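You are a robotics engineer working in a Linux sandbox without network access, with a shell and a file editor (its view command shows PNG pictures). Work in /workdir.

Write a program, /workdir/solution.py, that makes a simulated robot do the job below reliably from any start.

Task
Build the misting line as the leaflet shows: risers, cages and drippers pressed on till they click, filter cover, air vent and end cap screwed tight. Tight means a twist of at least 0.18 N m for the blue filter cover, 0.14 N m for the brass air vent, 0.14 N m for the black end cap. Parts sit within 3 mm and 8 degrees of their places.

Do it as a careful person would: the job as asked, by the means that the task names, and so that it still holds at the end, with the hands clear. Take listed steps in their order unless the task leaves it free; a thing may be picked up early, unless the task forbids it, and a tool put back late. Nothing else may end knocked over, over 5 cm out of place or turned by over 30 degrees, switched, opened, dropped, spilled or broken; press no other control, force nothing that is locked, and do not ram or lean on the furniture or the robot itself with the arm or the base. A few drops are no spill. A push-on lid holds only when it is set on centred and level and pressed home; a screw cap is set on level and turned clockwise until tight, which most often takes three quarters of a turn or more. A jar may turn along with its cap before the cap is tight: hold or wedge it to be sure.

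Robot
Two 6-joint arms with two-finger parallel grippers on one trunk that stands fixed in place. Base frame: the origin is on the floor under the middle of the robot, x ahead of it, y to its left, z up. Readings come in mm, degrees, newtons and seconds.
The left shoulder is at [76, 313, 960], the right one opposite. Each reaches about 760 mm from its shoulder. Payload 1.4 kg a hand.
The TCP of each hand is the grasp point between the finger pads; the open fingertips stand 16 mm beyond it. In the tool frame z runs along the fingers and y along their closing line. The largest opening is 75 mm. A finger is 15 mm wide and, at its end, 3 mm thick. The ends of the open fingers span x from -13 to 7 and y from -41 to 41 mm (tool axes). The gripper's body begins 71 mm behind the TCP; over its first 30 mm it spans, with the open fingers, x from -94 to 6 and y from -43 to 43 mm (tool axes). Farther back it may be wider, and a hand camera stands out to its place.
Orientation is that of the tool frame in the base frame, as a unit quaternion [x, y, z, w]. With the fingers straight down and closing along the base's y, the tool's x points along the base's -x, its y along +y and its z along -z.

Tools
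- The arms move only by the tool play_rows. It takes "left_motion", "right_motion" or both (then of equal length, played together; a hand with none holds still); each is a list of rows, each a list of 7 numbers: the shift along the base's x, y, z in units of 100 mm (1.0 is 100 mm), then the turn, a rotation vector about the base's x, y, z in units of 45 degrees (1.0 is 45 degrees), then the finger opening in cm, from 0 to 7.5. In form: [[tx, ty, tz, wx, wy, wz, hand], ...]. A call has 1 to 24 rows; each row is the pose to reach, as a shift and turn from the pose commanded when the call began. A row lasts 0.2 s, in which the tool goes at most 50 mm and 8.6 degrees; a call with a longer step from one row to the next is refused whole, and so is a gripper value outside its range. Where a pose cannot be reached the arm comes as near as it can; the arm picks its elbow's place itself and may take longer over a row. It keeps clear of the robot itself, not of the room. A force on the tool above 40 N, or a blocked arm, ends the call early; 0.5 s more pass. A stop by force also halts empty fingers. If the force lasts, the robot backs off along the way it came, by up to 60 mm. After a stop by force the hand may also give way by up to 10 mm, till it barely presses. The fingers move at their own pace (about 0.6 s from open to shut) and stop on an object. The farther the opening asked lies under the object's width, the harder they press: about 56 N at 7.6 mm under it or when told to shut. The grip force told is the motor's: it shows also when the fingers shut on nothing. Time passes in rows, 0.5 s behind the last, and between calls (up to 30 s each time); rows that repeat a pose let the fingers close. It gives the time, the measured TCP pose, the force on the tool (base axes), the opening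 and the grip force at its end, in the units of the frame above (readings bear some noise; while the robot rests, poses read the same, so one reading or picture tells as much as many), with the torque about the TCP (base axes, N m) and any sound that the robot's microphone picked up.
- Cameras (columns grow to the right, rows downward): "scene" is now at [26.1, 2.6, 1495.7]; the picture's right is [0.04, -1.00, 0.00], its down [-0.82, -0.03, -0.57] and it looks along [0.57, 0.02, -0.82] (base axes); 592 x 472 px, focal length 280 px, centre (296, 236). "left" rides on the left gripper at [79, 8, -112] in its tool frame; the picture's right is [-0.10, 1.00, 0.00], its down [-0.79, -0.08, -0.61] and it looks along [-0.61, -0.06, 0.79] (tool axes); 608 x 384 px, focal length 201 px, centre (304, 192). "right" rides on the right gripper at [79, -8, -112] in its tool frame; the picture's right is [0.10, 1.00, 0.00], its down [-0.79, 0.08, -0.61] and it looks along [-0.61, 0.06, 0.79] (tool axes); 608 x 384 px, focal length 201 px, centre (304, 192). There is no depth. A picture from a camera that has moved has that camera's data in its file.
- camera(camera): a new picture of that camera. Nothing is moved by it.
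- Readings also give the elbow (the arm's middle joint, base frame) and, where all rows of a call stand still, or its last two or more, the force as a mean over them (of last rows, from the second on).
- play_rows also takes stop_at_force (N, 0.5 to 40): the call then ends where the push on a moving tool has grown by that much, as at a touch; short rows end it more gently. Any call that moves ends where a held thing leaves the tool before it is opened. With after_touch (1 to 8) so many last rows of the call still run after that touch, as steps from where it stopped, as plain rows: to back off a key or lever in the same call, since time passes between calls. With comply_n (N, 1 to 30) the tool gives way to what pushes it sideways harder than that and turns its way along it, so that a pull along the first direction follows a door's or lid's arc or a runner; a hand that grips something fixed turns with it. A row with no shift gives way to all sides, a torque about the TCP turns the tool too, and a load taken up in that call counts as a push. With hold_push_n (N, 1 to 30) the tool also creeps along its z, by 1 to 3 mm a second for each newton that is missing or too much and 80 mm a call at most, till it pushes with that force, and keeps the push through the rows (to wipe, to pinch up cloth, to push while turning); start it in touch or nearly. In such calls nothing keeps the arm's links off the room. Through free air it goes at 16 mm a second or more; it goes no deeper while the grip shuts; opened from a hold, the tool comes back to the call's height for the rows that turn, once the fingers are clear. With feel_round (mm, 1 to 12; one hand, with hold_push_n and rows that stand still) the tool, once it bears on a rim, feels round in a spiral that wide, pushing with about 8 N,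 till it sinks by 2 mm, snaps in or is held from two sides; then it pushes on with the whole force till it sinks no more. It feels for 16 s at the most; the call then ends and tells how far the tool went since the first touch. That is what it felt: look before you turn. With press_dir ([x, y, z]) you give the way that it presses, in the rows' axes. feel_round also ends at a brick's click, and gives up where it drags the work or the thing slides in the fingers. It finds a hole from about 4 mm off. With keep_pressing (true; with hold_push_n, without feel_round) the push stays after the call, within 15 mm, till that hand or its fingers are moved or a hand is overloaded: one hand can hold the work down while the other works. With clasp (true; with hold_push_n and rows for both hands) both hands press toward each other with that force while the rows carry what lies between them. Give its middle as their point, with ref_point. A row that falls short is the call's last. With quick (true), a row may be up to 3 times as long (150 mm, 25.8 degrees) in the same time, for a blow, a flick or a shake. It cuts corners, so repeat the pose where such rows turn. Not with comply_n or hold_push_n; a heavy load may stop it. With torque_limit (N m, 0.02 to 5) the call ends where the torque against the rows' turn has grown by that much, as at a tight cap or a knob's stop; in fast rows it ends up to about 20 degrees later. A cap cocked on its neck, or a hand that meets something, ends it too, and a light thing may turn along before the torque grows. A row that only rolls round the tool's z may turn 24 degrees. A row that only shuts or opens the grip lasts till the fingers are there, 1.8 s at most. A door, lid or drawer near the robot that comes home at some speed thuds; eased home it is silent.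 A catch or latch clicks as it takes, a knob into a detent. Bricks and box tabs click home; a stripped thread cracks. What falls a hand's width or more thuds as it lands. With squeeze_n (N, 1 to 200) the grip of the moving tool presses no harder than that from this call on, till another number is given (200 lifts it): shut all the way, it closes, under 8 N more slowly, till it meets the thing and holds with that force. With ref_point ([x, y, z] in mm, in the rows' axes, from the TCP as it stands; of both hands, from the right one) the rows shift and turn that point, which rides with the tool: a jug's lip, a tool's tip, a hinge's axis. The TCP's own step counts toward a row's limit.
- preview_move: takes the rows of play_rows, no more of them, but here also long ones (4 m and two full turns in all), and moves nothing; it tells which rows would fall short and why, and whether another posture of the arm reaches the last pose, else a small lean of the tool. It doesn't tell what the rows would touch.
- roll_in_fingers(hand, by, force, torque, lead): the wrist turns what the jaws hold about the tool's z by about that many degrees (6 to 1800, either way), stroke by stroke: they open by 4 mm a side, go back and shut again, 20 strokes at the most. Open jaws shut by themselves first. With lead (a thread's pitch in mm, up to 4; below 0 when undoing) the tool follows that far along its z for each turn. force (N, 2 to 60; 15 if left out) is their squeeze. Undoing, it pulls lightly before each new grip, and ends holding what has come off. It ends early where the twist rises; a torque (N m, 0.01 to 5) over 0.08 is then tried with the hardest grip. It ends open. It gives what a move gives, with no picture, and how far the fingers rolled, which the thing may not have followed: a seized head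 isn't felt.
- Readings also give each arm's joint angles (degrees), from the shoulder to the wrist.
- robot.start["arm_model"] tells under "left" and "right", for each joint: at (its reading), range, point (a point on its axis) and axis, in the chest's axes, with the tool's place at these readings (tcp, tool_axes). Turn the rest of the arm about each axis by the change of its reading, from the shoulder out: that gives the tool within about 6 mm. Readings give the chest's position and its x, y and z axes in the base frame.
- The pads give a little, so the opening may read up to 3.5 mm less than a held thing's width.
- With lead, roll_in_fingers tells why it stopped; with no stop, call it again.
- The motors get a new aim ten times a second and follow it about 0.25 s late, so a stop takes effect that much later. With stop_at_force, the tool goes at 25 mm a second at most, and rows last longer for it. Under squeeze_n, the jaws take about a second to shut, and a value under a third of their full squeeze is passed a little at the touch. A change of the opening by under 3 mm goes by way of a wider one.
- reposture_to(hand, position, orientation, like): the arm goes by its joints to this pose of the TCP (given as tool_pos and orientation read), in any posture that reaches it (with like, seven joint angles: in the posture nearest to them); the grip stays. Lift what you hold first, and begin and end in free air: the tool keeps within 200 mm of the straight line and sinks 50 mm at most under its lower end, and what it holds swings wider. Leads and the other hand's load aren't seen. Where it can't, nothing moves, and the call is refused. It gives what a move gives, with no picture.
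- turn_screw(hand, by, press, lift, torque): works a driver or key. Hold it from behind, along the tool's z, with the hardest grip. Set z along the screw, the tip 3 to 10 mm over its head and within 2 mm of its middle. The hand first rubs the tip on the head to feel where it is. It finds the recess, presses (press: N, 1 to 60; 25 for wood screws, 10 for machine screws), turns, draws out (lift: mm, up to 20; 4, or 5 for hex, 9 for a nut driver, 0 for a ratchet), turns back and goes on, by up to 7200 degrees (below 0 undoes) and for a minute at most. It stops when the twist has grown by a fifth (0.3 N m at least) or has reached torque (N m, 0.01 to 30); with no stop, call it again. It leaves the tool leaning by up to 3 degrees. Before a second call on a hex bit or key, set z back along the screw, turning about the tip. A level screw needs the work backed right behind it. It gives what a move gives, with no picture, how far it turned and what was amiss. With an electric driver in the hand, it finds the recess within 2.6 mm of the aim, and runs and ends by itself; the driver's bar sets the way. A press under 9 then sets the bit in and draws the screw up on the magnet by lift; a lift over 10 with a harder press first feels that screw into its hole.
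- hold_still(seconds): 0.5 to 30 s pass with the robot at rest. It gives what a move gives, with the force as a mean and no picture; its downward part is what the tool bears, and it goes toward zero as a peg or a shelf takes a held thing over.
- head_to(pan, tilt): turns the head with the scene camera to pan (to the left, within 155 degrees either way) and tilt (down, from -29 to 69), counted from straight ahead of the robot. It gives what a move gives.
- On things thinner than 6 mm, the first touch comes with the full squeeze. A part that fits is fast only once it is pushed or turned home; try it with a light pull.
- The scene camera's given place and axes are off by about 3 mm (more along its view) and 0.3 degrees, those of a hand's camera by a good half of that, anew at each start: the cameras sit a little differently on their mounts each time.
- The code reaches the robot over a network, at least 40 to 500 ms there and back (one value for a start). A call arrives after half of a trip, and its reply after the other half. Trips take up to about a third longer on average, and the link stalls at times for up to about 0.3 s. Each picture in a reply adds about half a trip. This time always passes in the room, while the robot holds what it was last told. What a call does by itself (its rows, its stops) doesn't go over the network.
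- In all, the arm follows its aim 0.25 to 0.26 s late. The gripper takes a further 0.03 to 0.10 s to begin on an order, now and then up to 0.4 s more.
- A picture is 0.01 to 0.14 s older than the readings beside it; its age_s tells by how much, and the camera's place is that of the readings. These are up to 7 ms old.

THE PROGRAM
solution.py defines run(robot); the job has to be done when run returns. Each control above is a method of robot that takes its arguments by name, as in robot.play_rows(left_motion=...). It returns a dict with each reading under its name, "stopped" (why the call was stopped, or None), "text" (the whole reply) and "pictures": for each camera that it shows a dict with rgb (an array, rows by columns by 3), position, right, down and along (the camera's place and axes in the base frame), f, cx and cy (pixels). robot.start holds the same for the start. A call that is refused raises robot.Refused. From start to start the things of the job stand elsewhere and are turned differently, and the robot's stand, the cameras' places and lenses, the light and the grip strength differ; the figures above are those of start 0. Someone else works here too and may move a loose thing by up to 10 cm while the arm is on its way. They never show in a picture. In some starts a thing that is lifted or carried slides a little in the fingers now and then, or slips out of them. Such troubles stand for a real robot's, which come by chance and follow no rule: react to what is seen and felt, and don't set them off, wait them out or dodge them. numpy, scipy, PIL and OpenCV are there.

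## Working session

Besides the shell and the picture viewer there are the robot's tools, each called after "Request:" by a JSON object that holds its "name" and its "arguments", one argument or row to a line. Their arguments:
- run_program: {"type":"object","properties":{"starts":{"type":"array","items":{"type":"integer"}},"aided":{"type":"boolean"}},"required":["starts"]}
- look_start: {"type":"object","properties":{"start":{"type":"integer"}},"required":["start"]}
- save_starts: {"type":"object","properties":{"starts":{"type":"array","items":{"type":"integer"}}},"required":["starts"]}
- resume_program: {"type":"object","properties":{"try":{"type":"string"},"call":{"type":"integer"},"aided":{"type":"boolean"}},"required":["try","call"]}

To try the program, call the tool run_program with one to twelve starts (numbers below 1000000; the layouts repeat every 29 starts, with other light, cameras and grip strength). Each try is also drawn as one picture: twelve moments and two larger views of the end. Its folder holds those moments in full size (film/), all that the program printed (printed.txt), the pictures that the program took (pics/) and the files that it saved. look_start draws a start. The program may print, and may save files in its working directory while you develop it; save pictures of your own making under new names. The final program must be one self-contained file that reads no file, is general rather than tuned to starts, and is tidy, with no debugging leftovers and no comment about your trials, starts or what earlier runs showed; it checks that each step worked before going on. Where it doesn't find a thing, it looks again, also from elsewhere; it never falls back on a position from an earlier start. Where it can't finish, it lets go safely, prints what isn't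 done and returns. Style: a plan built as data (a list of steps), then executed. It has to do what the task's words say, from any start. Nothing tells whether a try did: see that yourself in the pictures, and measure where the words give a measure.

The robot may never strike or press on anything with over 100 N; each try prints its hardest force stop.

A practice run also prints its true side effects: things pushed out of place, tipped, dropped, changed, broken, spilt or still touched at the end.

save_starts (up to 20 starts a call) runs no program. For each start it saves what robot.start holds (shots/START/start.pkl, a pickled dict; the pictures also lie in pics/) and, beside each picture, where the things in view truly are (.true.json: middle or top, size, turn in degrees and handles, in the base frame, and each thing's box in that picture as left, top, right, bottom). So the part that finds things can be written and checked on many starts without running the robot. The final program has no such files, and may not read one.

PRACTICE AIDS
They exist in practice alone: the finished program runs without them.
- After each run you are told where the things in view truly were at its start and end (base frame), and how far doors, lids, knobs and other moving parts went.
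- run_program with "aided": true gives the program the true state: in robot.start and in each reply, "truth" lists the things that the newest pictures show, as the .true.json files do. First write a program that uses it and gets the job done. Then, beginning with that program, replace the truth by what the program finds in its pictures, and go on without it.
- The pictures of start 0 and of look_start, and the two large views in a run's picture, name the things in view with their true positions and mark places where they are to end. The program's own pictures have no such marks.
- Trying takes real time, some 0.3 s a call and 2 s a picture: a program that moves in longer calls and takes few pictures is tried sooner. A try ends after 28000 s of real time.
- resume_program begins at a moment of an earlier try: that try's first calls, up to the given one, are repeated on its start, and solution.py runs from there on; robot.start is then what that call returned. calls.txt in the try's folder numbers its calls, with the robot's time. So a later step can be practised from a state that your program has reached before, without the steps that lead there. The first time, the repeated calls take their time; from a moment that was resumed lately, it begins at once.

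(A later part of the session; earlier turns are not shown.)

```bash
cd /workdir/dev; cat src/5_arm.py src/6_rig.py
```

```text
# ---------------------------------------------------------------- the arms

JOINTS = [0, 1, 3, 4, 5, 6]     # the third of the seven readings belongs to no joint
FRICTION = np.radians([0.13, 0.45, 0.15, 0.2, 0.2, 0.15])       # how far each joint trails its aim


class Chain:
    """The nominal kinematics of one arm."""

    def __init__(self, start, side):
        model = start["arm_model"][side]
        chest = pose(start["chest position"], np.transpose(start["chest axes"]))
        self.zero, self.limits = np.radians(model["at"])[JOINTS], np.radians(model["range"])[JOINTS]
        self.points = carry(chest, model["point"])[JOINTS]
        self.axes = unit(np.array(model["axis"])[JOINTS] @ chest[:3, :3].T)
        u, _, v = np.linalg.svd(chest[:3, :3] @ np.transpose(model["tool_axes"]))
        self.tool = pose(carry(chest, model["tcp"]), u @ v)
        self.span = np.linalg.norm(np.diff(self.points[1:4], axis=0), axis=1).sum()

    def forward(self, q):
        """The tool's pose, and a point on each joint's axis with its direction."""
        R, t, points, axes = np.eye(3), np.zeros(3), [], []
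        for point, axis, angle in zip(self.points, self.axes, q - self.zero):
            points.append(R @ point + t)
            axes.append(R @ axis)
            R = R @ rot(axis * angle)
            t = points[-1] - R @ point
        return pose(t, R) @ self.tool, np.array(points), np.array(axes)

    def solve(self, T, q=None):
        """Joint angles for a pose, or None."""
        if q is None:
            q = np.array([self.heading(T[:3, 3]) * self.axes[0, 2], 0.7, 1.4, 0.5, 1.57, 0])
        if np.linalg.norm(carry(T @ inverse(self.tool), self.points[3]) - self.points[1]) > self.span + 110:
            return None
        weight = np.array([1, 1, 1, 200, 200, 200])
        for _ in range(16):
            now, points, axes = self.forward(q)
            error = gap(now, T) * weight
            if np.abs(error).max() < 0.03:
                return q
            J = np.c_[np.cross(axes, now[:3, 3] - points), axes].T * weight[:, None]
            step = np.linalg.solve(J.T @ J + 4 * np.eye(6), J.T @ error)
            q = np.clip(q + step * min(1, 0.5 / np.abs(step).max()), *self.limits.T)
        return None

    def heading(self, point):
        return np.arctan2(*(point - self.points[0])[1::-1])

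    def weights(self, q):
        """The torque of gravity on each joint, roughly, in N m."""
        tool, points, axes = self.forward(q)
        masses = [(2, points[1:3].mean(0), 1.3), (3, points[2:4].mean(0), 1.0), (4, points[4], 0.4),
                  (5, points[5], 0.35), (6, carry(tool, [-35, 0, -95]), 0.75)]
        levers = np.cross(axes, UP)
        return sum(0.00981 * kg * (np.arange(6) < n) * (levers * (at - points)).sum(1) for n, at, kg in masses)


class Arm:
    """Where one hand truly is: its readings, and the joints' offset, play and sag and the stand's shift."""

    parent, known = None, True
    PLAY = 0.12 * DEG

    def __init__(self, world, start, side):
        self.world, self.side, self.chain = world, side, Chain(start, side)
        self.slot, self.errors = world.enrol(self, 21), np.zeros(21)
        self.errors[15] = 0.4 * DEG
        world.cov[self.slot, self.slot] = np.diag(np.r_[
            np.radians([0.4, 0.6, 0.7, 2.5, 1.2, 2.5]), [self.PLAY] * 6, np.radians([0, 0.06, 0.1, 0.3, 0.3, 0.3]),
            7, 7, 5] ** 2)
        self.fingers, self.camera, self.load = Body(world, "fingers"), Body(world, "camera"), None
        self.fingers.put(self, np.eye(4), np.zeros((6, 6)))
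        self.q, self.width, self.bias, self.pictures = np.radians(start[side + "_joint angles"])[JOINTS], None, 0, 0
        self.update(start)
        R = self.reading[:3, :3].T @ picture_pose(start["pictures"][side])[:3, :3]
        self.mount = pose((79, 7.7 if side == "left" else -7.7, -112.4), R)
        self.camera.put(self, self.mount, spread(1.2, 2.2, 0.2, 0.2))
        self.opening, self.lead = self.width, np.zeros(6)
        world.arms.append(self)

    def update(self, reply):
        """Takes in the readings of a reply; joints that have moved have a new play."""
        side, cov = self.side, self.world.cov
        self.told = pose(reply[side + "_tool_pos"], Rotation.from_quat(reply[side + "_orientation"]).as_matrix())
        self.reading = pose(self.bias + np.zeros(3)) @ self.told
        self.force, self.torque = np.array(reply[side + "_force"]), np.array(reply[side + "_torque"])
        before, self.q = self.q, np.radians(reply[side + "_joint angles"])[JOINTS]
        travel = np.abs(self.q - before)
        kept, play = np.exp(-travel / (1.5 * DEG)), self.slot.start + np.arange(6, 12)
        self.errors[6:12] *= kept
        cov[play] *= kept[:, None]
        cov[:, play] *= kept
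        cov[play, play] += (1 - kept ** 2) * self.PLAY ** 2
        cov[play - 6, play - 6] += travel * (0.08 * DEG) ** 2
        if self.width is None or abs(reply[side + "_width"] - self.width) > 0.15:
            self.width = reply[side + "_width"]
            self.fingers.pieces, self.rest = hand_shape(self.width)
        self.refresh()

    def pictured(self, picture):
        """A picture's own pose is the newest reading; it also shows the bias of the others."""
        self.reading = picture_pose(picture) @ inverse(self.mount)
        self.pictures += 1
        self.bias = self.bias + (self.reading[:3, 3] - self.told[:3, 3] - self.bias) / min(self.pictures, 10)
        self.refresh()

    def bend(self, q):
        return self.errors[:6] + self.errors[6:12] + self.errors[12:18] * self.chain.weights(q)

    def refresh(self):
        bent, self.joints, self.axes = self.chain.forward(self.q + self.bend(self.q))
        self.joints += self.errors[18:]
        self.pose = pose(self.errors[18:]) @ bent @ inverse(self.chain.forward(self.q)[0]) @ self.reading

    def nudge(self, step):
        self.errors += step
        self.refresh()

    def jacobian(self):
        J, twists = np.zeros((6, len(self.world.cov))), np.c_[np.cross(self.joints, self.axes), self.axes].T
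        J[:, self.slot] = np.c_[twists, twists, twists * self.chain.weights(self.q), np.eye(6, 3)]
        return J

    def solids(self):
        return [(self.rest, self.pose), ([rod(VAGUE, *self.joints[i:i + 2], 55) for i in (1, 2)], np.eye(4))]

    def pose_at(self, q):
        return pose(self.errors[18:]) @ self.chain.forward(q + self.bend(q))[0]

    def angles(self, T, near=None, margin=1.0):
        """The joint readings at which the hand truly has the pose T, or None if that is too near a limit."""
        q = self.chain.solve(pose(-self.errors[18:]) @ T, None if near is None else near + self.bend(near))
        if q is not None:
            q = q - self.bend(q - self.bend(q))
            low, high = self.chain.limits.T + margin * np.radians([[3, 3, 18, 3, 8, 3], [-3, -3, -3, -3, -8, -3]])
            if (q > low).all() and (q < high).all():
                return q
        return None

    def here(self):
        q = self.angles(self.pose, self.q, margin=-1)
        return self.q if q is None else q

    def aims(self, path, gain):
        """The present aim of the joints, and those along a path, which lead it by what friction takes."""
        q, lead = self.here(), self.lead
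        aims = [q + lead]
        for goal in path:
            lead = np.clip(lead + gain * (goal - q), -FRICTION, FRICTION)
            aims.append(goal + lead)
            q = goal
        return aims

    def along(self, q, poses, margin=0.1):
        """Joint readings from q on through a list of poses, or None."""
        path = [q]
        for T in poses:
            path.append(self.angles(T, path[-1], margin))
            if path[-1] is None:
                return None
        return path[1:]

    def straight(self, q, target, speed=30, margin=0.3):
        start = self.pose_at(q)
        step = gap(start, target)
        rows = max(np.linalg.norm(step[:3]) / speed, np.linalg.norm(step[3:]) / (6.5 * DEG))
        return self.along(q, [moved(start, share * step) for share in eased(rows)], margin)

    def sweep(self, q, goal):
        """Joint readings along an even turn of all joints from q to goal."""
        poses = [self.chain.forward(q + (goal - q) * share)[0] for share in np.linspace(0, 1, 7)]
        steps = np.array([gap(a, b) for a, b in zip(poses, poses[1:])])
        rows = 6 * max(np.linalg.norm(steps[:, :3], axis=1).max() / 36,
                       np.linalg.norm(steps[:, 3:], axis=1).max() / (6.5 * DEG))
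        return [q + (goal - q) * share for share in eased(rows)]

    def nodded(self, q, rise):
        """Joint readings with the hand that much higher, by the shoulder alone: no other joint can stick."""
        tool, points, axes = self.chain.forward(q)
        return q + np.eye(6)[1] * rise / np.cross(axes[1], tool[:3, 3] - points[1])[2]

    def hold(self, part, local):
        """The fingers have centred the part between them. It can still slide, and turn about the pinch."""
        def play(slide, side, roll, pitch):
            at_pinch = adjoint(pose(UP * GRIPS[part.kind][0]))
            return at_pinch @ np.diag([slide, side, slide, roll * DEG, pitch * DEG, 0]) ** 2 @ at_pinch.T

        up = unit(local[:3, 2] * [1, 0, 1])
        part.put(self, pose(local[:3, 3] * [1, 0, 1], np.c_[np.cross([0, 1, 0], up), [0, 1, 0], up]),
                 play(0.6, 0.25, 1.0, 1.5), play(2.5, 0.2, 1.0, 6))
        self.load, part.fitted = part, False

    def points(self, width=None):
        """Points on the hand and on what it holds, in the tool's frame."""
        points = [hand_points(round(self.width if width is None else width))]
        if self.load:
            points += [carry(self.load.local, piece.corners) for piece in self.load.pieces]
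        return np.vstack(points)


def eased(rows):
    """Shares of a way, at most 1 / rows apart, that start and end gently."""
    steps = np.array([0.5] + [1] * max(int(rows), 1) + [0.6, 0.25])
    return steps.cumsum() / steps.sum()


# ---------------------------------------------------------------- moving and looking

HEAD_POSES = ((0, 52), (8, 56), (-8, 48))
# For each hand, the places that it looks at, in the manifold's frame.
LOOKOUTS = (((80, -90), (-70, -90), (170, -170), (-90, 40), (130, 40)),
            ((320, -90), (480, -20), (230, -170), (480, -170), (330, 50)))


class Trouble(Exception):
    """Something went wrong that another attempt may mend."""


class Rig:
    """The robot's controls, kept in step with the model."""

    def __init__(self, robot):
        self.robot, self.world = robot, World()
        self.arms = [Arm(self.world, robot.start, side) for side in ("left", "right")]
        self.head, self.heard = Body(self.world, "camera"), ""

    def call(self, name, **arguments):
        reply = getattr(self.robot, name)(**arguments)
        for arm in self.arms:
            arm.update(reply)
        self.heard += str(reply.get("heard", ""))
        return reply

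    def turn_head(self, pan, tilt):
        self.call("head_to", pan=pan, tilt=tilt)
        self.head.local = None

    def look(self, arm=None):
        """Takes a picture with a hand's camera, or the head's, and corrects the model by it."""
        name = arm.side if arm else "scene"
        picture = self.robot.camera(camera=name)["pictures"][name]
        if arm:
            arm.pictured(picture)
        elif not self.head.known:
            self.head.put(None, picture_pose(picture), spread(2.5, 3.5, 0.35, 0.35))
        view = View(picture, arm.camera if arm else self.head)
        self.world.observe(view)
        return view

    def send(self, arm, steps, opening=None, **options):
        """Plays rows given as shift and turn from the commanded pose."""
        arm.opening = float(np.clip(arm.opening if opening is None else opening, 0, 75))
        rows = [[*map(float, np.r_[step[:3] / 100, step[3:] / (45 * DEG)]), arm.opening / 10] for step in steps]
        return self.call("play_rows", **{arm.side + "_motion": rows}, **options)

    def follow(self, arm, path, opening=None, lead=2.5, **options):
        """Moves through a list of joint readings; a stop on the way is a Trouble unless an option asks for one."""
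        if path is None:
            raise Trouble("out of reach")
        for first in range(0, len(path), 24):
            aims = arm.aims(path[first:first + 24], lead)
            poses = [arm.chain.forward(q)[0] for q in aims]
            reply = self.send(arm, [gap(poses[0], T) for T in poses[1:]], opening, **options)
            arm.lead = np.clip(aims[-1] - arm.here(), -FRICTION, FRICTION)
            if reply["stopped"]:
                arm.lead = np.zeros(6)
                if not options:
                    raise Trouble(f"the {arm.side} arm was stopped: {reply['stopped']}")
                break
        return reply

    def relax(self, arm):
        """Takes the strain off the arm: the pose that it has becomes its aim."""
        self.call("reposture_to", hand=arm.side, position=arm.told[:3, 3].tolist(),
                  orientation=Rotation.from_matrix(arm.told[:3, :3]).as_quat().tolist(),
                  like=np.insert(arm.q / DEG, 2, 0).tolist())
        arm.lead = np.zeros(6)

    def move(self, arm, target, speed=30, opening=None, **options):
        return self.follow(arm, arm.straight(arm.here(), target, speed, margin=0.1), opening, **options)

    def settle(self, arm, target, level=0.5, height=1.0, tries=7):
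        """Corrects the soft arm step by step until it rests at the target."""
        for _ in range(tries):
            error = gap(arm.pose, target() if callable(target) else target)
            if np.hypot(*error[:2]) < level and abs(error[2]) < height and np.linalg.norm(error[3:]) < 1.2 * DEG:
                return True
            self.move(arm, moved(arm.pose, error * [0.65, 0.65, 0.5, 0.4, 0.4, 0.4]), 10, lead=0)
        return False

    def grip(self, arm, opening, squeeze=None):
        options = {"squeeze_n": squeeze} if squeeze else {}
        return self.send(arm, [np.zeros(6)] * 3, opening, **options)

    def travel(self, arm, target, opening=None):
        """Goes up, over and down to a pose in free air, above everything that stands loose."""
        world, q, goal = self.world, arm.here(), arm.angles(target, margin=0.3)
        points = arm.points(max(arm.width, opening or 0))
        tops = [carry(body.pose, piece.corners)[:, 2].max() for body in world.bodies for piece in body.pieces
                if body.known and body.kind != "leaflet" and not body.fitted and body is not arm.load]
        floor = max(tops, default=TABLE + 200) + 20
        if goal is None:
            raise Trouble("out of reach")
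        for extra in (0, 25, 50, 80, 120):
            up, down = (self.lifted(arm, at, points, floor + extra) for at in (q, goal))
            over = arm.sweep(up[-1], down[-1])
            if all(world.room(carry(arm.pose_at(at), points), [arm.load]).min() > 11 for at in over[1:-2]):
                if len(up) > 1:
                    self.follow(arm, up[1:])
                return self.follow(arm, arm.sweep(arm.here(), down[-1]) + down[::-1], opening)
        raise Trouble("no free way")

    @staticmethod
    def lifted(arm, q, points, floor):
        """The way straight up from q until the points are above the floor, leaning forward where reach runs out."""
        T = arm.pose_at(q)
        rise = floor - carry(T, points)[:, 2].min()
        if rise > 3:
            for lean in (0, 5, 10, 20):
                top = moved(raised(T, rise), np.r_[0, 0, 0, -T[:3, 1] * lean * DEG])
                path = arm.straight(q, top)
                if path:
                    return [q] + path
        return [q]

    def park(self, arm):
        sign = 1 if arm.side == "left" else -1
        target = pose((320, 420 * sign, 1010), tool_axes(0, 25 * DEG))
        if np.linalg.norm(gap(arm.pose, target)[:3]) > 40:
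            self.travel(arm, target)

    def clear_for(self, arm):
        for other in self.arms:
            if other is not arm:
                self.park(other)

    def viewpoint(self, arm, point, distance, swing=0.0):
        """A pose from which the hand's camera looks down at the point, past the fingers."""
        for tilt in (20, 30, 40, 50, 60):
            R = tool_axes(arm.chain.heading(point) + swing, tilt * DEG)
            sight = unit(R @ arm.mount[:3, :3] @ [0, -0.5, 1])
            T = pose(point - sight * distance - R @ arm.mount[:3, 3], R)
            T = raised(T, max(0, TABLE + 125 - carry(T, arm.points())[:, 2].min()))
            for up, back in itertools.product((0, 40), (0, 40)):
                at = pose(-back * unit(sight * [1, 1, 0])) @ raised(T, up)
                if arm.angles(at) is not None and self.world.room(carry(at, arm.points()), [arm.load]).min() > 28:
                    return at
        return None

    def look_at(self, arm, point, distance):
        target = self.viewpoint(arm, point, distance)
        if target is not None:
            self.clear_for(arm)
            self.travel(arm, target)
            self.recognise(self.look(arm))

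    def recognise(self, view, lying=False):
        """Looks for all bodies that are missing or in doubt; those that are seen not to be there are given up."""
        world = self.world
        for body in world.bodies:
            if body.known and body.misses and not (body.fitted or body.parent in self.arms or body is world.line):
                if not body.sure:
                    body.not_at = body.not_at[-3:] + [body.pose[:2, 3]]
                    body.parent = body.local = None
                body.sure = False
            elif body.score and body.score > 0.5 and view.camera.parent:
                body.sure = True
        found = [world.find(view, body, lying) for body in world.bodies
                 if body.local is None or not (body.sure or body.parent)]
        return any(found)

    def survey(self):
        """Finds the kit with the head's camera, then measures it, and the arms, with the hands' cameras."""
        world = self.world
        for arm in self.arms:
            self.park(arm)
        for pan, tilt in HEAD_POSES:
            self.turn_head(pan, tilt)
            self.recognise(self.look())
            if world.line.known:
                break
        else:
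            raise Trouble("the manifold isn't in sight")
        for arm, spots in zip(self.arms, LOOKOUTS):
            for distance, spot in zip((300, 260, 230), spots):
                self.look_at(arm, carry(world.line.pose, [*spot, 0]), distance)
```

```bash
cd /workdir/dev; cat src/7_handling.py src/8_job.py
```

```text
# ---------------------------------------------------------------- picking and placing

Way = namedtuple("Way", "cost part arm tilt start end")     # with the hand's headings at both ends of the carry
SWINGS = np.radians([0, 12, -12, 25, -25, 40, -40, 55, -55, 70, -70, 90, -90])
TILTS = np.radians([35, 40, 30, 45, 25, 50, 55, 20, 58, 61, 63, 65])
GAPE = 13       # how much wider than a part the fingers open to take it
PARTING = 8     # and to let it go


def holding(kind, foot, heading, tilt):
    """The tool's pose when it holds a part that stands upright with its foot there."""
    R = tool_axes(heading, tilt)
    return pose(foot + UP * GRIPS[kind][0] - R @ PINCH, R)


def bringing(arm, foot, heading):
    """The tool's pose that sets what it holds upright with its foot there."""
    local = arm.load.local
    R = tool_axes(heading, 0)
    R = aiming(R @ local[:3, 2], UP) @ R
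    return pose(foot - R @ local[:3, 3], R)


def tilt_of(T):
    return np.arctan2(-T[2, 0], -T[2, 2])


class Handler(Rig):
    """Picks parts up and brings them to places."""

    def ease(self, arm, T, width, ignore, rise):
        """How awkward it is to come straight down to a pose: 0 at best, None if it can't be done."""
        q = arm.angles(T)
        top = None if q is None else arm.angles(raised(T, rise), q)
        if top is None:
            return None
        points, share = hand_points(round(width)), 1.5
        need = np.minimum(0.2 + 0.12 * np.linalg.norm(points - PINCH - points * [0, 1, 0], axis=1), 11)
        for height in (0, 12, 30, 55, 85):
            share = min(share, (self.world.room(carry(raised(T, height), points), ignore) / need).min())
            if share < 0.5:
                return None
        return 1.5 - share + max(0.0, 40 - min(q[2], top[2]) / DEG) / 50

    def stance(self, arm, part, foot, tilt, gape, rise=40):
        """The cost and the heading of the best way to hold the part at a place, or None."""
        best = None
        for swing in SWINGS:
            heading, cost = arm.chain.heading(foot) + swing, 0.25 * abs(swing)
            if best and cost > best[0]:
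                break
            awkward = self.ease(arm, holding(part.kind, foot, heading, tilt), GRIPS[part.kind][1] + gape, [part], rise)
            if awkward is not None and (not best or cost + awkward < best[0]):
                best = (cost + awkward, heading)
        return best

    def way(self, parts, ending, source=None, arms=None):
        """The best Way to carry one of the parts; ending(arm, part, tilt) gives the stance at the far end."""
        best = None
        for tilt, arm in itertools.product(TILTS, arms or self.arms):
            cost = 0.6 * abs(tilt - TILTS[0])
            if best and cost > best.cost:
                continue
            starts = [(self.stance(arm, part, part.pose[:3, 3] if source is None else source, tilt, GAPE), part)
                      for part in parts]
            start, part = min([pair for pair in starts if pair[0]], key=lambda pair: pair[0], default=(None, None))
            end = start and ending(arm, part, tilt)
            if end and (not best or cost + start[0] + end[0] < best.cost):
                best = Way(cost + start[0] + end[0], part, arm, tilt, start[1], end[1])
        return best

    def stock(self, kind):
        return [part for part in self.world.of_kind(kind) if part.known and not part.fitted]

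    def search(self, kind):
        """Looks for parts of a kind, with the head's camera and then from one place after another with the hands'."""
        for arm in self.arms:
            self.park(arm)
        for pan, tilt in HEAD_POSES:
            self.turn_head(pan, tilt)
            self.recognise(self.look())
            if self.stock(kind):
                return self.stock(kind)
        for arm, spots in zip(self.arms, LOOKOUTS):
            for spot in spots:
                self.look_at(arm, carry(self.world.line.pose, [*spot, 0]), 230)
                if self.stock(kind):
                    return self.stock(kind)
        raise Trouble(f"no {kind} is in sight")

    def free_spots(self, part):
        """Places on the table with room around them, those in easiest reach of both hands first."""
        spots = np.array([(x, y, TABLE) for x in range(370, 560, 15) for y in range(-240, 241, 15)], float)
        room = np.min([self.world.room(spots + [x, y, 8], [part], floor=False)
                       for x, y in ((0, 0), (-25, 0), (0, 22), (0, -22))], axis=0)
        spots = spots[room > 27]
        return spots[np.argsort(np.linalg.norm(spots[:, :2] - [430, 0], axis=1))]

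    def relay(self, parts, ending):
        """A Way to a spot on the table from which a part can go on, with that spot."""
        for part in parts:
            for spot in self.free_spots(part)[:48:4]:
                way = self.way([part], lambda arm, _, tilt: self.stance(arm, part, spot, tilt, GAPE))
                if way and self.way([part], ending, spot):
                    return way, spot
        raise Trouble(f"no way to bring a {parts[0].kind} to its place")

    def pick(self, way):
        part, arm, (pinch, width) = way.part, way.arm, GRIPS[way.part.kind]
        above = height_of(part.kind) - pinch + 22

        def target(height=0.0):
            return raised(holding(part.kind, part.pose[:3, 3], way.start, way.tilt), height)

        self.clear_for(arm)
        self.travel(arm, target(above + 6), width + GAPE)
        planned = part.pose[:3, 3]
        self.recognise(self.look(arm))
        note('hover', part=part, moved=part.pose[:3, 3] - planned if part.known else None)  # DEV
        if not part.known or (part.score or 0) < 0.42 or np.linalg.norm(part.pose[:3, 3] - planned) > 8:
            raise Trouble(f"the {part.kind} isn't where it was")
        self.settle(arm, target(above), 1.5, 5)
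        self.move(arm, target(7), 12)
        self.settle(arm, target(1), 1.0, 1.5)
        self.look(arm)
        note('around', part=part, off=gap(arm.pose, target())[:3])  # DEV
        if (part.score or 0) < 0.36:
            raise Trouble(f"the {part.kind} isn't between the fingers")
        self.settle(arm, target(), 0.8, 0.9)
        self.take(arm, part)
        self.move(arm, raised(arm.pose, 24), 8)
        self.inspect(arm)

    def take(self, arm, part):
        """Shuts the fingers on the part."""
        local, before = inverse(arm.pose) @ part.pose, arm.opening
        self.grip(arm, 0, 200)
        note('grip', width=arm.width)  # DEV
        if abs(arm.width + 1.4 - GRIPS[part.kind][1]) > 2.4:
            self.grip(arm, before)
            part.loosen(part.slack)
            raise Trouble(f"the grip on the {part.kind} is wrong")
        if part.parent and not part.parent.fitted and part.parent is not self.world.line:
            part.parent.loosen(spread(1.5, 0, 0, 1))
        arm.hold(part, local)

    def inspect(self, arm):
        """Makes sure that the hand still holds its part, and measures how."""
        before = arm.load.local  # DEV
        if arm.width < GRIPS[arm.load.kind][1] / 2:
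            raise Trouble(f"the {arm.load.kind} has slipped out")
        self.look(arm)
        note('held', part=arm.load, width=arm.width, shift=gap(before, arm.load.local) * [1, 1, 1, 57, 57, 57])  # DEV

    def press(self, arm, force, rows=8):
        return self.send(arm, [np.zeros(6)] * rows, hold_push_n=force, press_dir=[0, 0, -1])

    def let_go(self, arm, parent, local, doubt, slack):
        """Opens the fingers, leaves the part at the given pose and looks at it from above."""
        part = arm.load
        self.relax(arm)
        self.grip(arm, GRIPS[part.kind][1] + PARTING)
        arm.load = None
        part.put(parent, local, doubt, slack)
        self.rise(arm, part)

    def rise(self, arm, part):
        self.move(arm, raised(arm.pose, height_of(part.kind) - GRIPS[part.kind][0] + 25), 10)
        self.look(arm)

    def set_down(self, arm, spot, heading):
        self.travel(arm, bringing(arm, spot + UP * 22, heading))
        self.inspect(arm)
        self.move(arm, bringing(arm, spot + UP * 3, heading), 8)
        self.press(arm, 2, 6)
        self.let_go(arm, None, pose([*arm.load.pose[:2, 3], TABLE]), STANDING, STANDING)


# ---------------------------------------------------------------- fitting

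# One part to fit. Its socket is on the manifold, x from the filter, or on the part of an earlier step.
# The part's foot enters the socket at the height mouth and ends at the height seat.
Step = namedtuple("Step", "name kind host x mouth seat fastening twist", defaults=[0.0])
LAY, CLICK, SCREW = "lay", "click", "screw"
STROKE = np.radians(np.arange(-60, 61, 5))
SEARCH = np.mgrid[-4:4.1:0.2, -4:4.1:0.2].reshape(2, -1).T


class Fitter(Handler):
    """Carries out the steps."""

    def __init__(self, robot):
        super().__init__(robot)
        self.parts = {"manifold": self.world.line}

    def socket(self, step, height):
        return carry(self.parts[step.host].pose, [step.x, 0, height])

    def placing(self, step, part):
        """The part's pose from its seat."""
        return pose((-step.x, 0, -step.seat)) @ inverse(self.parts[step.host].pose) @ part.pose

    def overhang(self, step):
        """How far the parts fitted before stand out of the socket."""
        mouth = self.socket(step, step.mouth)
        return max([0] + [part.pose[2, 3] + height_of(part.kind) - mouth[2] for part in self.world.bodies
                          if part.fitted and np.linalg.norm(part.pose[:2, 3] - mouth[:2]) < 10])

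    def ending(self, step):
        def stance(arm, part, tilt):
            rise = step.mouth - step.seat + self.overhang(step) + 26
            best = self.stance(arm, part, self.socket(step, step.seat), tilt, PARTING, rise)
            if best and step.fastening == SCREW:
                low, high = self.stroke(arm, part, step, best[1], tilt)
                return (best[0] + 2 / (high - low), best[1]) if high - low > 24 * DEG else None
            return best
        return stance

    def fetch(self, step):
        """Gets a part for the step into a hand, by way of the table where no hand reaches both places."""
        for arm in self.arms:
            if arm.load:
                stance = self.ending(step)(arm, arm.load, tilt_of(bringing(arm, UP, 0)))
                if stance:
                    return arm, stance[1]
                raise Trouble("the part can't be brought to its place as it is held")
        for _ in range(2):
            parts = self.stock(step.kind) or self.search(step.kind)
            way, spot = self.way(parts, self.ending(step)), None
            if way is None:
                way, spot = self.relay(parts, self.ending(step))
            note('way', arm=way.arm.side, cost=way.cost, angles=np.degrees(way[3:]), spot=spot)  # DEV
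            self.pick(way)
            if spot is None:
                return way.arm, way.end
            self.set_down(way.arm, spot, way.end)
        raise Trouble(f"the {step.kind} can't be brought to its place")

    def insert(self, arm, step, heading):
        """Brings the held part over its socket and into the mouth."""
        def target(height):
            return bringing(arm, self.socket(step, step.mouth) + UP * height, heading)

        clear = self.overhang(step)
        self.travel(arm, target(clear + 24))
        self.inspect(arm)
        if clear:
            self.move(arm, target(clear + 9), 10)
            self.settle(arm, target(clear + 5), 1.0, 2.5)
        self.move(arm, target(9), 8)
        for _ in range(3):
            self.settle(arm, target(4.5), 0.8, 1.5)
            self.inspect(arm)
            if self.seek(arm, step, heading):
                return
        raise Trouble(f"the {step.kind} doesn't go in")

    def seek(self, arm, step, heading):
        """Touches the part down; where it lands on the rim, it tries where the mouth is then most likely."""
        def height():
            return arm.load.pose[2, 3] - mouth[2]

        mouth = self.socket(step, step.mouth)
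        ahead = rot(UP * heading)[:2, :2]
        chance = np.exp(-0.5 * ((SEARCH @ ahead / [1.2, 0.8]) ** 2).sum(1))
        for _ in range(5):
            aside = SEARCH[cv2.GaussianBlur(chance.reshape(41, 41), (0, 0), 2.5).argmax()]
            landing = arm.angles(bringing(arm, mouth + [*aside, 0], heading), arm.here(), margin=0.1)
            if landing is None:
                raise Trouble("out of reach")
            self.settle(arm, lambda: arm.pose_at(arm.nodded(landing, np.clip(height(), 2.5, 5))), 0.35, 1.0)
            note('aim', aside=aside, at=arm.load.pose[:3, 3] - mouth)  # DEV
            for _ in range(4):
                before, q = height(), arm.here()
                self.follow(arm, [arm.nodded(q, -(max(before, 0) + 4.5) * share) for share in eased(2)])
                if height() < -3:
                    note('in', at=arm.load.pose[:3, 3] - mouth, force=arm.force)  # DEV
                    return True
                if before < 1.5 and before - height() < 0.7:
                    break
            note('rim', at=arm.load.pose[:3, 3] - mouth, force=arm.force)  # DEV
            chance *= 1 - 0.85 * np.exp(-(np.linalg.norm(SEARCH - arm.load.pose[:2, 3] + mouth[:2], axis=1) / 0.9) ** 4)
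            self.relax(arm)
            self.follow(arm, [arm.nodded(arm.here(), 4 * share) for share in eased(1)])
        return False

    def push_home(self, arm, step):
        """Presses harder and harder, until the part has clicked or is down."""
        self.heard = ""
        for force in {LAY: (3, 5), CLICK: (4, 8, 13, 19, 26), SCREW: (3,)}[step.fastening]:
            self.press(arm, force)
            note('push', n=force, at=self.placing(step, arm.load)[:3, 3], force=arm.force, heard=self.heard)  # DEV
            if "snap" in self.heard or step.fastening == LAY and self.placing(step, arm.load)[2, 3] < 1.5:
                break

    def stroke(self, arm, part, step, heading, tilt):
        """The headings between which the hand can swing about the part."""
        free = [self.ease(arm, holding(part.kind, self.socket(step, step.seat), heading + swing, tilt),
                          GRIPS[part.kind][1] + PARTING, [part], 12) is not None for swing in STROKE]
        middle = len(STROKE) // 2
        left, right = ((side + [False]).index(False) for side in (free[middle + 1:], free[middle - 1::-1]))
        return heading + STROKE[middle - right], heading + STROKE[middle + left]

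    def swing(self, arm, T, start, end, speed, **options):
        """Swings the hand, which has the pose T at heading 0, about the plumb line through the pinch."""
        axis = self.axis
        return self.follow(arm, arm.along(arm.here(), [swung(T, axis, start + (end - start) * share)
                                                       for share in eased(abs(end - start) / speed / DEG)]), **options)

    def screw(self, arm, step):
        """Turns the part clockwise, stroke by stroke, until it is tight."""
        part, heading = arm.load, heading_of(arm.pose)
        foot = self.socket(step, step.seat + self.placing(step, part)[2, 3])
        self.axis, T = foot.copy(), bringing(arm, foot, 0)
        tilt = tilt_of(T)
        low, high = self.stroke(arm, part, step, heading, tilt)
        low, turned, options = min(low + 4 * DEG, heading), 0, {"hold_push_n": 3, "press_dir": [0, 0, -1]}
        note('stroke', range=np.degrees([low, heading, high]), tilt=tilt / DEG)  # DEV
        while turned < 2200 * DEG:
            stopped = self.swing(arm, T, heading, low, 5, lead=0, torque_limit=0.25, **options)["stopped"]
            turned += heading - heading_of(arm.pose)
            note('turn', turned=turned / DEG, at=self.placing(step, part)[:3, 3], torque=arm.torque, force=arm.force, stopped=bool(stopped))  # DEV
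            if stopped and self.tighten(arm, step, low):
                return
            now = heading_of(arm.pose)
            foot[2] = max(foot[2] - (heading - now) / np.pi, self.socket(step, step.seat)[2])
            self.relax(arm)
            self.grip(arm, GRIPS[part.kind][1] + PARTING)
            T, heading, options = holding(part.kind, foot, 0, tilt), high, {}
            self.swing(arm, T, now, high, 7)
            self.settle(arm, swung(T, foot, high), 1, 2)
            arm.hold(part, inverse(T) @ pose(foot))
            self.grip(arm, 0)
            if abs(arm.width + 1.4 - GRIPS[part.kind][1]) > 3:
                raise Trouble(f"the {part.kind} has come off its thread")
        raise Trouble(f"the {part.kind} doesn't get tight")

    def tighten(self, arm, step, low):
        """Turns on by small steps. Tells whether the twist has risen well above what is asked."""
        for _ in range(12):
            if heading_of(arm.pose) < low + 6 * DEG:
                break
            nudge = gap(arm.pose, swung(arm.pose, self.axis, -2 * DEG))
            self.send(arm, [nudge / 2] + [nudge] * 4)
            note('tighten', heading=heading_of(arm.pose) / DEG, torque=arm.torque, heard=self.heard)  # DEV
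            if arm.torque[2] > step.twist + TWIST_MARGIN:
                return True
        return False

    def fit(self, step):
        arm, heading = self.fetch(step)
        part = arm.load
        self.insert(arm, step, heading)
        self.push_home(arm, step)
        if step.fastening == SCREW:
            self.screw(arm, step)
        self.let_go(arm, self.parts[step.host], pose((step.x, 0, step.seat)), spread(0.4, 1.5, 1.5), spread(2, 5, 5))
        part.fitted, self.parts[step.name] = True, part
        place = self.placing(step, part)
        note('left', part=part, at=place[:3, 3], lean=np.degrees(place[:2, 2]), heard=self.heard)  # DEV
        if np.linalg.norm(place[:3, 3]) < 2.5 and step.fastening != LAY:
            part.put(part.parent, pose((step.x, 0, step.seat)), spread(0.1, 0.4, 0.3), spread(0.3, 0.5, 0.5))

    def recover(self):
        """After a trouble: notes what has been lost and lifts the hands clear."""
        for arm in self.arms:
            if arm.load and arm.width < GRIPS[arm.load.kind][1] / 2:
                arm.load.parent = arm.load.local = arm.load = None
            if self.world.room(carry(arm.pose, arm.points()), [arm.load]).min() < 20 or arm.load:
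                self.relax(arm)
                self.move(arm, raised(arm.pose, 35), 10)

    def carry_out(self, step):
        for _ in range(4):
            try:
                self.fit(step)
                return True
            except Trouble as trouble:
                print(f"{step.name}: {trouble}")
                note('trouble', step=step.name, what=str(trouble))  # DEV
                self.recover()
        return False


TWIST_MARGIN = 0.3
COLOURS = {"green": GREEN_PORT, "yellow": YELLOW_PORT, "blue": BLUE_PORT}
PLAN = [
    Step("seal", "seal", "manifold", FILTER, 72, 55, LAY),
    Step("screen", "screen", "manifold", FILTER, 72, 55, LAY),
    Step("cover", "cover", "manifold", FILTER, 72, 60, SCREW, 0.18),
    Step("end cap", "end cap", "manifold", END, 64, 52, SCREW, 0.14),
    Step("vent", "vent", "manifold", VENT, 63, 52, SCREW, 0.14),
    *[Step(f"dripper {n + 1}", "dripper", "manifold", x, 62, 48.5, CLICK) for n, x in enumerate(RED_PORTS)],
    *[Step(f"{colour} riser", f"{colour} riser", "manifold", x, 62, 48.5, CLICK) for colour, x in COLOURS.items()],
    *[Step(f"{colour} nozzle", "nozzle", f"{colour} riser", 0, 87.8, 78.3, LAY) for colour in COLOURS],
    *[Step(f"{colour} spinner", "spinner", f"{colour} nozzle", 0, 28.4, 20, LAY) for colour in COLOURS],
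    *[Step(f"{colour} cage", "cage", f"{colour} riser", 0, 87.8, 78, CLICK) for colour in COLOURS],
]
```

```bash
cd /workdir/dev; cat drive.py refilter.py dry.py ov.py par.sh build.sh rep.py plot.py harness.py tmp/lg.py; ls ../runs
```

```text
"""dev driver: logs to log.txt, snapshots before each look and step"""
from harness import *
from main import *
LOG=None; G=None
def fmt(v):
    if isinstance(v,Body): return f'{v.kind}:{v.score or 0:.2f}'
    if isinstance(v,np.ndarray): return '['+' '.join(f'{x:.2f}'.rstrip('0').rstrip('.') if abs(x)<.995 else f'{x:.1f}' for x in v.ravel())+']'
    if isinstance(v,(float,np.floating)): return f'{v:.2f}'
    return str(v)
def note(tag,**k):
    print(f'  [{G.robot.n}] {tag}',' '.join(f'{a}={fmt(b)}' for a,b in k.items() if b is not None and not(isinstance(b,str) and not b)),file=LOG,flush=True)
_look=Rig.look
def look(self,arm=None):
    if isinstance(self.robot,Logged): snapshot(self,None)
    return _look(self,arm)
Rig.look=look
def fix(g):
    g.__class__=Fitter
    if not hasattr(g,'parts'): g.parts={'manifold':g.world.line}
    g.heard=''
    for a in g.arms:
        if not hasattr(a,'lead'): a.lead=np.zeros(6)
        a.fingers.pieces,a.rest=hand_shape(a.width)
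    for b in g.world.bodies: b.pieces=SHAPES[b.kind]
    return g
def begin(robot,state=None):
    global LOG,G
    LOG=open('log.txt','w'); main.note=note
    G=fix(restore(robot,*state)) if state else Fitter(Logged(robot))
    return G
def drive(robot,state=None,steps=None):
    g=begin(robot,state); t0=time.time(); c0=time.process_time()
    try:
        if not state: g.survey(); note('survey',missing=[b.kind for b in g.world.bodies if not b.known])
        for step in PLAN:
            if step.name in g.parts or steps and not any(s in step.name for s in steps) or step.host not in g.parts: continue
            snapshot(g,None); print(f'## {step.name} state {g.robot.n} t={g.robot.last["t"]} real={time.time()-t0:.0f} cpu={time.process_time()-c0:.0f}',file=LOG,flush=True)
            if not g.carry_out(step):
                print('NOT DONE',step.name)
                if any(a.load for a in g.arms): break
        snapshot(g,None)
        for a in g.arms: g.park(a)
    except Exception: traceback.print_exc(file=sys.stdout); traceback.print_exc(file=LOG)
    print(f'## end state {g.robot.n} t={g.robot.last["t"]} real={time.time()-t0:.0f} cpu={time.process_time()-c0:.0f}',file=LOG,flush=True)
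    g.robot.save()
"""runs the filter anew over a log (same calls), with the current code. refilter.py RUN"""
from harness import *
from main import *
import glob
def states(run): return sorted(int(os.path.basename(f)[:-4]) for f in glob.glob(f'/workdir/runs/{run}/state/*.pkl'))
def old(run,n): return pickle.load(open(f'/workdir/runs/{run}/state/{n}.pkl','rb'))
def renew(g):
    g.__class__=Fitter; g.heard=''
    for b in g.world.members:
        if isinstance(b,Body):
            if b.kind in SHAPES: b.pieces=SHAPES[b.kind]
            if b.slack is not None and np.ndim(b.slack)==1: b.slack=np.diag(b.slack**2)
    for a in g.arms:
        a.lead=np.zeros(6); a.fingers.pieces,a.rest=hand_shape(a.width)
        if a.load: a.hold(a.load,a.load.local)
    return g
def refilter(run,upto=10**9,on_look=None,say=print):
    R=Replay(run); S=states(run)
    if R.n0==0: g=Fitter(R)
    else: g=renew(old(run,S[0])); g.robot=R; R.n=S[0]
    w=g.world; opening={a.side:0 if a.load else 75 for a in g.arms}; first=True
    while R.n-R.n0<len(R.items) and R.n<upto:
        nm,kw,rep=R.items[R.n-R.n0]
        if rep is None: R.n+=1; continue
        if nm=='camera':
            arm={'left':g.arms[0],'right':g.arms[1]}.get(kw['camera']); before=arm and arm.load and arm.load.local; j={b:b.jumps for b in w.bodies}
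            v=g.look(arm)
            if R.n<=17: g.recognise(v)
            if arm and arm.load: p=arm.load; d=gap(before,p.local); say(f'{R.n} held {p.kind} {p.score or 0:.2f}',(d[:3]@before[:3,:3]).round(1),np.degrees(d[3:]@before[:3,:3])[:2].round(1),'JUMP'*(p.jumps>j[p]))
            J=[b.kind for b in w.bodies if b.jumps>j[b] and b.parent not in g.arms]
            if J and R.n>17: say(R.n,'   jumped',J)
            if on_look: on_look(g,arm,v)
        elif nm=='head_to': g.turn_head(**kw)
        else:
            side=kw.get('hand') or('left' if 'left_motion' in kw else 'right'); arm=g.arms[side=='right']; T=arm.pose
            g.call(nm,**kw); o=kw[side+'_motion'][-1][6]*10 if nm=='play_rows' else opening[side]
            if o==0 and opening[side]>0:
                d,p=min(((np.linalg.norm(carry(b.pose,UP*GRIPS[b.kind][0])-carry(T,PINCH)),b) for b in w.bodies if b.known and b.kind in GRIPS),key=lambda x:x[0])
                if d<14 and not p.fitted and arm.width>5:
                    if p.parent and not p.parent.fitted and p.parent is not w.line: p.parent.loosen(spread(1.5,0,0,1))
                    arm.hold(p,inverse(T)@p.pose); first=True
            if arm.load and arm.width<5: p=arm.load; arm.load=None; p.parent=p.local=None
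            if arm.load and ('hold_push_n' in kw and first):
                p=arm.load; first=False
                for st in PLAN:
                    if st.kind==p.kind:
                        for h in ([w.line] if st.host=='manifold' else [b for b in w.bodies if b.fitted and b.kind==next(s.kind for s in PLAN if s.name==st.host)]):
                            e=carry(inverse(h.pose),p.pose[:3,3])-[st.x,0,st.seat]
                            if np.hypot(*e[:2])<12: p.dest=(h,st)
                if hasattr(p,'dest'): h,st=p.dest; say(R.n,'   pushed',p.kind,(carry(inverse(h.pose),p.pose[:3,3])-[st.x,0,st.seat]).round(1),rep.get('heard',''))
            if o>0 and arm.load:
                p=arm.load; arm.load=None
                if hasattr(p,'dest'): h,st=p.dest; p.put(h,pose((st.x,0,st.seat)),spread(.2,1.5,.7),spread(2,5,5)); p.fitted=True
                else: p.put(None,pose([*p.pose[:2,3],TABLE]),STANDING)
            opening[side]=o
    return g
if __name__=='__main__':
    for run in sys.argv[1:]:
        run,_,upto=run.partition(':'); sc={}
        def on(g,arm,v):
            for b in g.world.bodies:
                if b.score is not None and arm and np.linalg.norm(b.pose[:3,3]-v.pose[:3,3])<(260 if b.kind!='manifold' else 900): sc.setdefault(b.kind+'*'*(b is arm.load),[]).append(b.score)
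        refilter(run,int(upto or 10**9),on); print(run,' '.join(f'{k}:{np.median(v):.2f}/{np.percentile(v,15):.2f}' for k,v in sorted(sc.items())))
"""kinematic dry run of the plan on offline worlds"""
import sys; sys.path.insert(0,'/workdir/dev')
from harness import *
from main import *
class Dry(Fitter):
    def setq(s,arm,q): arm.q=q; arm.reading=arm.chain.forward(q)[0]; arm.refresh()
    def follow(s,arm,path,opening=None,lead=0,**o):
        if path is None: raise Trouble('out of reach')
        if opening is not None: arm.width=arm.opening=opening
        for q in path:
            pts=carry(arm.pose_at(q),hand_points(round(arm.width))); r=s.world.room(pts,[arm.load,s.cur]).min()
            s.least=min(s.least,r); s.wide=(min(s.wide[0],pts[pts[:,2]<TABLE+150,1].min(initial=0)),max(s.wide[1],pts[pts[:,2]<TABLE+150,1].max(initial=0)))
        s.setq(arm,path[-1]); return {'stopped':None}
    def look(s,arm=None):
        for b in s.world.bodies: b.score=.8
    def recognise(s,v): pass
    def relax(s,arm): pass
    def settle(s,arm,t,*a,**k): s.move(arm,t() if callable(t) else t)
    def grip(s,arm,o,sq=None): arm.opening=o; arm.width=o or GRIPS[s.cur.kind][1]-1.4
    def press(s,arm,f,rows=8):
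        z=s.socket(s.step,s.step.seat)[2] if s.step and np.linalg.norm(arm.load.pose[:2,3]-s.socket(s.step,0)[:2])<9 else TABLE
        s.move(arm,raised(arm.pose,z-arm.load.pose[2,3])); s.heard='snap'
    def pick(s,way):
        s.cur=way.part; s.txt+=f' {way.arm.side[0]}{way.tilt/DEG:.0f}'; 
        for h,at in((way.start,way.part.pose[:3,3]),(way.end,s.socket(s.step,0))):
            d=(h-way.arm.chain.heading(at))/DEG; s.txt+=f'{d:+.0f}' if abs(d)>1 else '.'
        if way.cost>1: s.txt+=f'${way.cost:.1f}'
        Fitter.pick(s,way)
    def screw(s,arm,step):
        lo,hi=s.stroke(arm,arm.load,step,heading_of(arm.pose),tilt_of(arm.pose)); s.txt+=f'<{(hi-lo)/DEG:.0f}>'
def load(k):
    g=pickle.load(open(f'/workdir/tmp/worlds/{k}.pkl','rb')); g.__class__=Dry; w=g.world; g.parts={'manifold':w.line}; g.heard=''
    for b in w.bodies: b.pieces=SHAPES[b.kind]
    rng=np.random.default_rng(k)
    for kind,c,sd in (('cover',(660,340),(50,30)),('vent',(420,170),(25,30)),('end cap',(410,-90),(20,30)),('spinner',(410,40),(25,40)),('cage',(500,-250),(80,30))):
        for b in w.of_kind(kind):
            if b.known and kind=='end cap' and b.pose[0,3]>600: b.local=None
            while not b.known:
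                p=np.r_[rng.normal(c,sd),TABLE]
                if w.room(p[None]+[0,0,5],floor=False)[0]>29.9 and w.room(p[None]+[[20,0,5],[-20,0,5],[0,20,5],[0,-20,5]],floor=False).min()>20: b.put(None,pose(p),STANDING)
    if not w.bodies[1].known: w.bodies[1].put(None,w.line.pose@pose((170,210,0)),STANDING)
    return g
if __name__=='__main__':
  for k in map(int,sys.argv[1:]):
    g=load(k); out=[]; t0=time.time(); g.wide=(0,0); g.cur=None; g.least=30; slow=0
    for a in g.arms: g.park(a)
    for step in PLAN:
        g.step=step; g.txt=''; g.least=30; t1=time.time()
        try: g.fit(step)
        except Trouble as e:
            g.txt+=f' !!{e}!!'
            for a in g.arms:
                if a.load: a.load=None
                g.setq(a,a.angles(pose((320,420 if a.side=='left' else -420,1010),tool_axes(0,25*DEG))))
            p=next(b for b in g.world.of_kind(step.kind) if not b.fitted); p.put(g.parts[step.host],pose((step.x,0,step.seat)),STANDING); p.fitted=True; g.parts[step.name]=p
        slow=max(slow,time.time()-t1)
        if any(c in g.txt for c in '!$<') or g.txt.count(' ')>1 or g.least<-1.5: out.append(step.name+g.txt+(f' room {g.least:.1f}' if g.least<-1.5 else ''))
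    print(k,f'{time.time()-t0:.0f}s/{slow:.0f}',np.round(g.wide),' | '.join(out),flush=True)
"""ov.py RUN half n n n : overlays of looks (call numbers), centred on the fingertips"""
import sys; sys.path.insert(0,'/workdir/dev')
from drive import *
from tfind import draw
from PIL import Image
def seen(run,n,R=None):
    g=fix(pickle.load(open(f'/workdir/runs/{run}/state/{n-1}.pkl','rb'))); g.robot=R or Replay(run); g.robot.n=n-1
    cam=g.robot.items[n-1-g.robot.n0][1]['camera']; arm={'left':g.arms[0],'right':g.arms[1]}.get(cam)
    return g,arm,g.look(arm)
def looks(run):
    R=Replay(run); return [R.n0+i+1 for i,it in enumerate(R.items) if it[0]=='camera']
if __name__=='__main__':
    run,half=sys.argv[1],int(sys.argv[2]); ims=[]; R=Replay(run); size=390
    if len(sys.argv)==3: print(looks(run)); sys.exit()
    for n in map(int,sys.argv[3:]):
        g,arm,v=seen(run,n,R)
        c=v.project(carry(arm.pose,PINCH)[None])[0][0] if arm else np.array([296,236.]); h=half
        c=np.clip(c,h,v.corner-h) if h<190 else np.array([304,192]); sc=size/2/h
        crop=[c[0]-h,max(c[1]-h,0),c[0]+h,c[1]+h]
        raw=cv2.resize(np.clip(v.rgb,0,255).astype(np.uint8),None,fx=sc,fy=sc,interpolation=cv2.INTER_CUBIC)[int(crop[1]*sc):int(crop[3]*sc),int(crop[0]*sc):int(crop[2]*sc)]
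        if arm: raw=raw[::-1,::-1]
        pair=[cv2.resize(np.ascontiguousarray(i),(size,size)) for i in(raw,draw(g.world,v,sc,crop))]
        cv2.putText(pair[0],str(n),(3,14),0,.5,(255,255,0)); ims.append(np.hstack(pair))
        print(n,' '.join(f'{b.kind}:{b.score:.2f}' for b in [a.fingers for a in g.arms]+g.world.bodies if b.score is not None))
    if len(ims)%2: ims.append(0*ims[0])
    Image.fromarray(np.vstack([np.hstack(ims[i:i+2]) for i in range(0,len(ims),2)])).save('/workdir/tmp/a.png')
#!/bin/bash
# par.sh script a..b : runs the script on even and odd arguments in parallel
s=$1; shift; a=(); b=(); i=0
for x in "$@"; do if (( i++ % 2 )); then b+=($x); else a+=($x); fi; done
OMP_NUM_THREADS=1 python3 $s "${a[@]}" > /workdir/tmp/o1 2>&1 &
OMP_NUM_THREADS=1 python3 $s "${b[@]}" > /workdir/tmp/o2 2>&1; wait; cat /workdir/tmp/o1 /workdir/tmp/o2
#!/bin/bash
cd /workdir/dev; cat src/[0-9]*.py > main.py
"""usage in python: from rep import rep, between"""
import glob
def _f(old):
    hits=[f for f in sorted(glob.glob('/workdir/dev/src/*.py')) if old in open(f).read()]
    assert len(hits)==1 and open(hits[0]).read().count(old)==1,(hits,old[:70]); return hits[0]
def rep(old,new):
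    f=_f(old); s=open(f).read(); open(f,'w').write(s.replace(old,new))
def between(a,b,new):
    f=_f(a); s=open(f).read(); i=s.index(a); j=s.index(b,i+len(a)) if b else len(s); open(f,'w').write(s[:i]+new+s[j:])
import numpy as np,cv2
COL=[(0,0,220),(220,60,0),(0,150,0),(0,140,255),(150,0,150),(90,90,90)]
def panel(series,title='',size=(300,260),lines=False):
    im=np.full((size[1],size[0],3),255,np.uint8); X=np.concatenate([np.asarray(s[0],float) for s in series]); Y=np.concatenate([np.asarray(s[1],float) for s in series])
    x0,x1,y0,y1=X.min(),X.max(),Y.min(),Y.max(); x1+=1e-9; y1+=1e-9
    m=lambda x,y:(int(38+(x-x0)/(x1-x0)*(size[0]-46)),int(size[1]-18-(y-y0)/(y1-y0)*(size[1]-38)))
    def ticks(a,b):
        s=10**np.floor(np.log10((b-a)/3)); s*=1 if (b-a)/s<7 else 2 if (b-a)/s<14 else 5
        return np.arange(np.ceil(a/s),b/s+1e-9)*s
    for t in ticks(x0,x1): cv2.line(im,m(t,y0),m(t,y1),(120,)*3 if abs(t)<1e-9 else (225,)*3); cv2.putText(im,f'{t:.3g}',(m(t,y0)[0]-10,size[1]-4),0,.33,(0,0,0))
    for t in ticks(y0,y1): cv2.line(im,m(x0,t),m(x1,t),(120,)*3 if abs(t)<1e-9 else (225,)*3); cv2.putText(im,f'{t:.3g}',(1,m(x0,t)[1]+3),0,.33,(0,0,0))
    for i,(x,y) in enumerate(series):
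        for k,(a,b) in enumerate(zip(x,y)):
            cv2.circle(im,m(a,b),2,COL[i%6],-1)
            if lines and k: cv2.line(im,m(x[k-1],y[k-1]),m(a,b),COL[i%6])
    cv2.putText(im,title,(40,12),0,.42,(0,0,0)); return im
def sheet(rows,out='/workdir/tmp/a.png'): cv2.imwrite(out,np.vstack([np.hstack(r) for r in rows]))
"""dev only: logs calls, saves states"""
import sys,pickle,time,os,traceback,re
sys.path.insert(0,'/workdir/dev')
import numpy as np
np.set_printoptions(suppress=True,linewidth=200,precision=2,legacy='1.25')
import main
class Logged:
    def __init__(s,robot,n=0): s.r=robot; s.start=robot.start; s.Refused=robot.Refused; s.items=[]; s.n=n; s.n0=n; s.last=robot.start
    def __getattr__(s,name):
        def f(**kw):
            s.n+=1
            try: rep=getattr(s.r,name)(**kw)
            except s.Refused as e: print('REFUSED',name,e); s.items.append((name,kw,None)); raise
            s.items.append((name,kw,rep))
            if 't' in rep: s.last=rep
            return rep
        return f
    def save(s): pickle.dump((s.start,s.items,s.n0),open('log.pkl','wb'))
def snapshot(obj,tag=''):
    r=obj.robot; obj.robot=None; os.makedirs('state',exist_ok=True)
    try: pickle.dump(obj,open(f'state/{r.n}.pkl','wb'))
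    finally: obj.robot=r
    if tag is not None: print(f'## state {r.n} {tag} t={r.last["t"]}')
def restore(robot,run,n):
    obj=pickle.load(open(f'/workdir/runs/{run}/state/{n}.pkl','rb')); obj.robot=Logged(robot,n); return obj
KEYS=('t:','left_','right_','chest','head pan','left joints','right joints','taken')
def extra(rep): return " | ".join(l for l in rep["text"].split("\n") if l and not l.startswith(KEYS+("stops so far","stopped in")))
class Replay:
    """feeds logged replies back"""
    class Refused(Exception): pass
    class End(Exception): pass
    def __init__(s,run,n=None):
        s.start,s.items,s.n0=pickle.load(open(f'/workdir/runs/{run}/log.pkl','rb')); s.n=s.n0 if n is None else n; s.last=s.start
    def __getattr__(s,name):
        def f(**kw):
            if s.n-s.n0>=len(s.items): raise s.End()
            nm,k,rep=s.items[s.n-s.n0]; s.n+=1
            if nm!=name or k.get('camera')!=kw.get('camera'): raise s.End(f'diverged at {s.n}: {nm} vs {name}')
            if 't' in rep: s.last=rep
            return rep
        return f
002_start1
004_start1
005_start22
005_start6
006_start6
007_start19
007_start4
007_start6
008_start6
009_start6
010_start6
011_start6
012_start6
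013_start6
014_start6
015_start6
016_start6
017_start6
018_start6
019_start6
020_start6
021_start0
021_start1
022_start0cat: tmp/lg.py: No such file or directory
```

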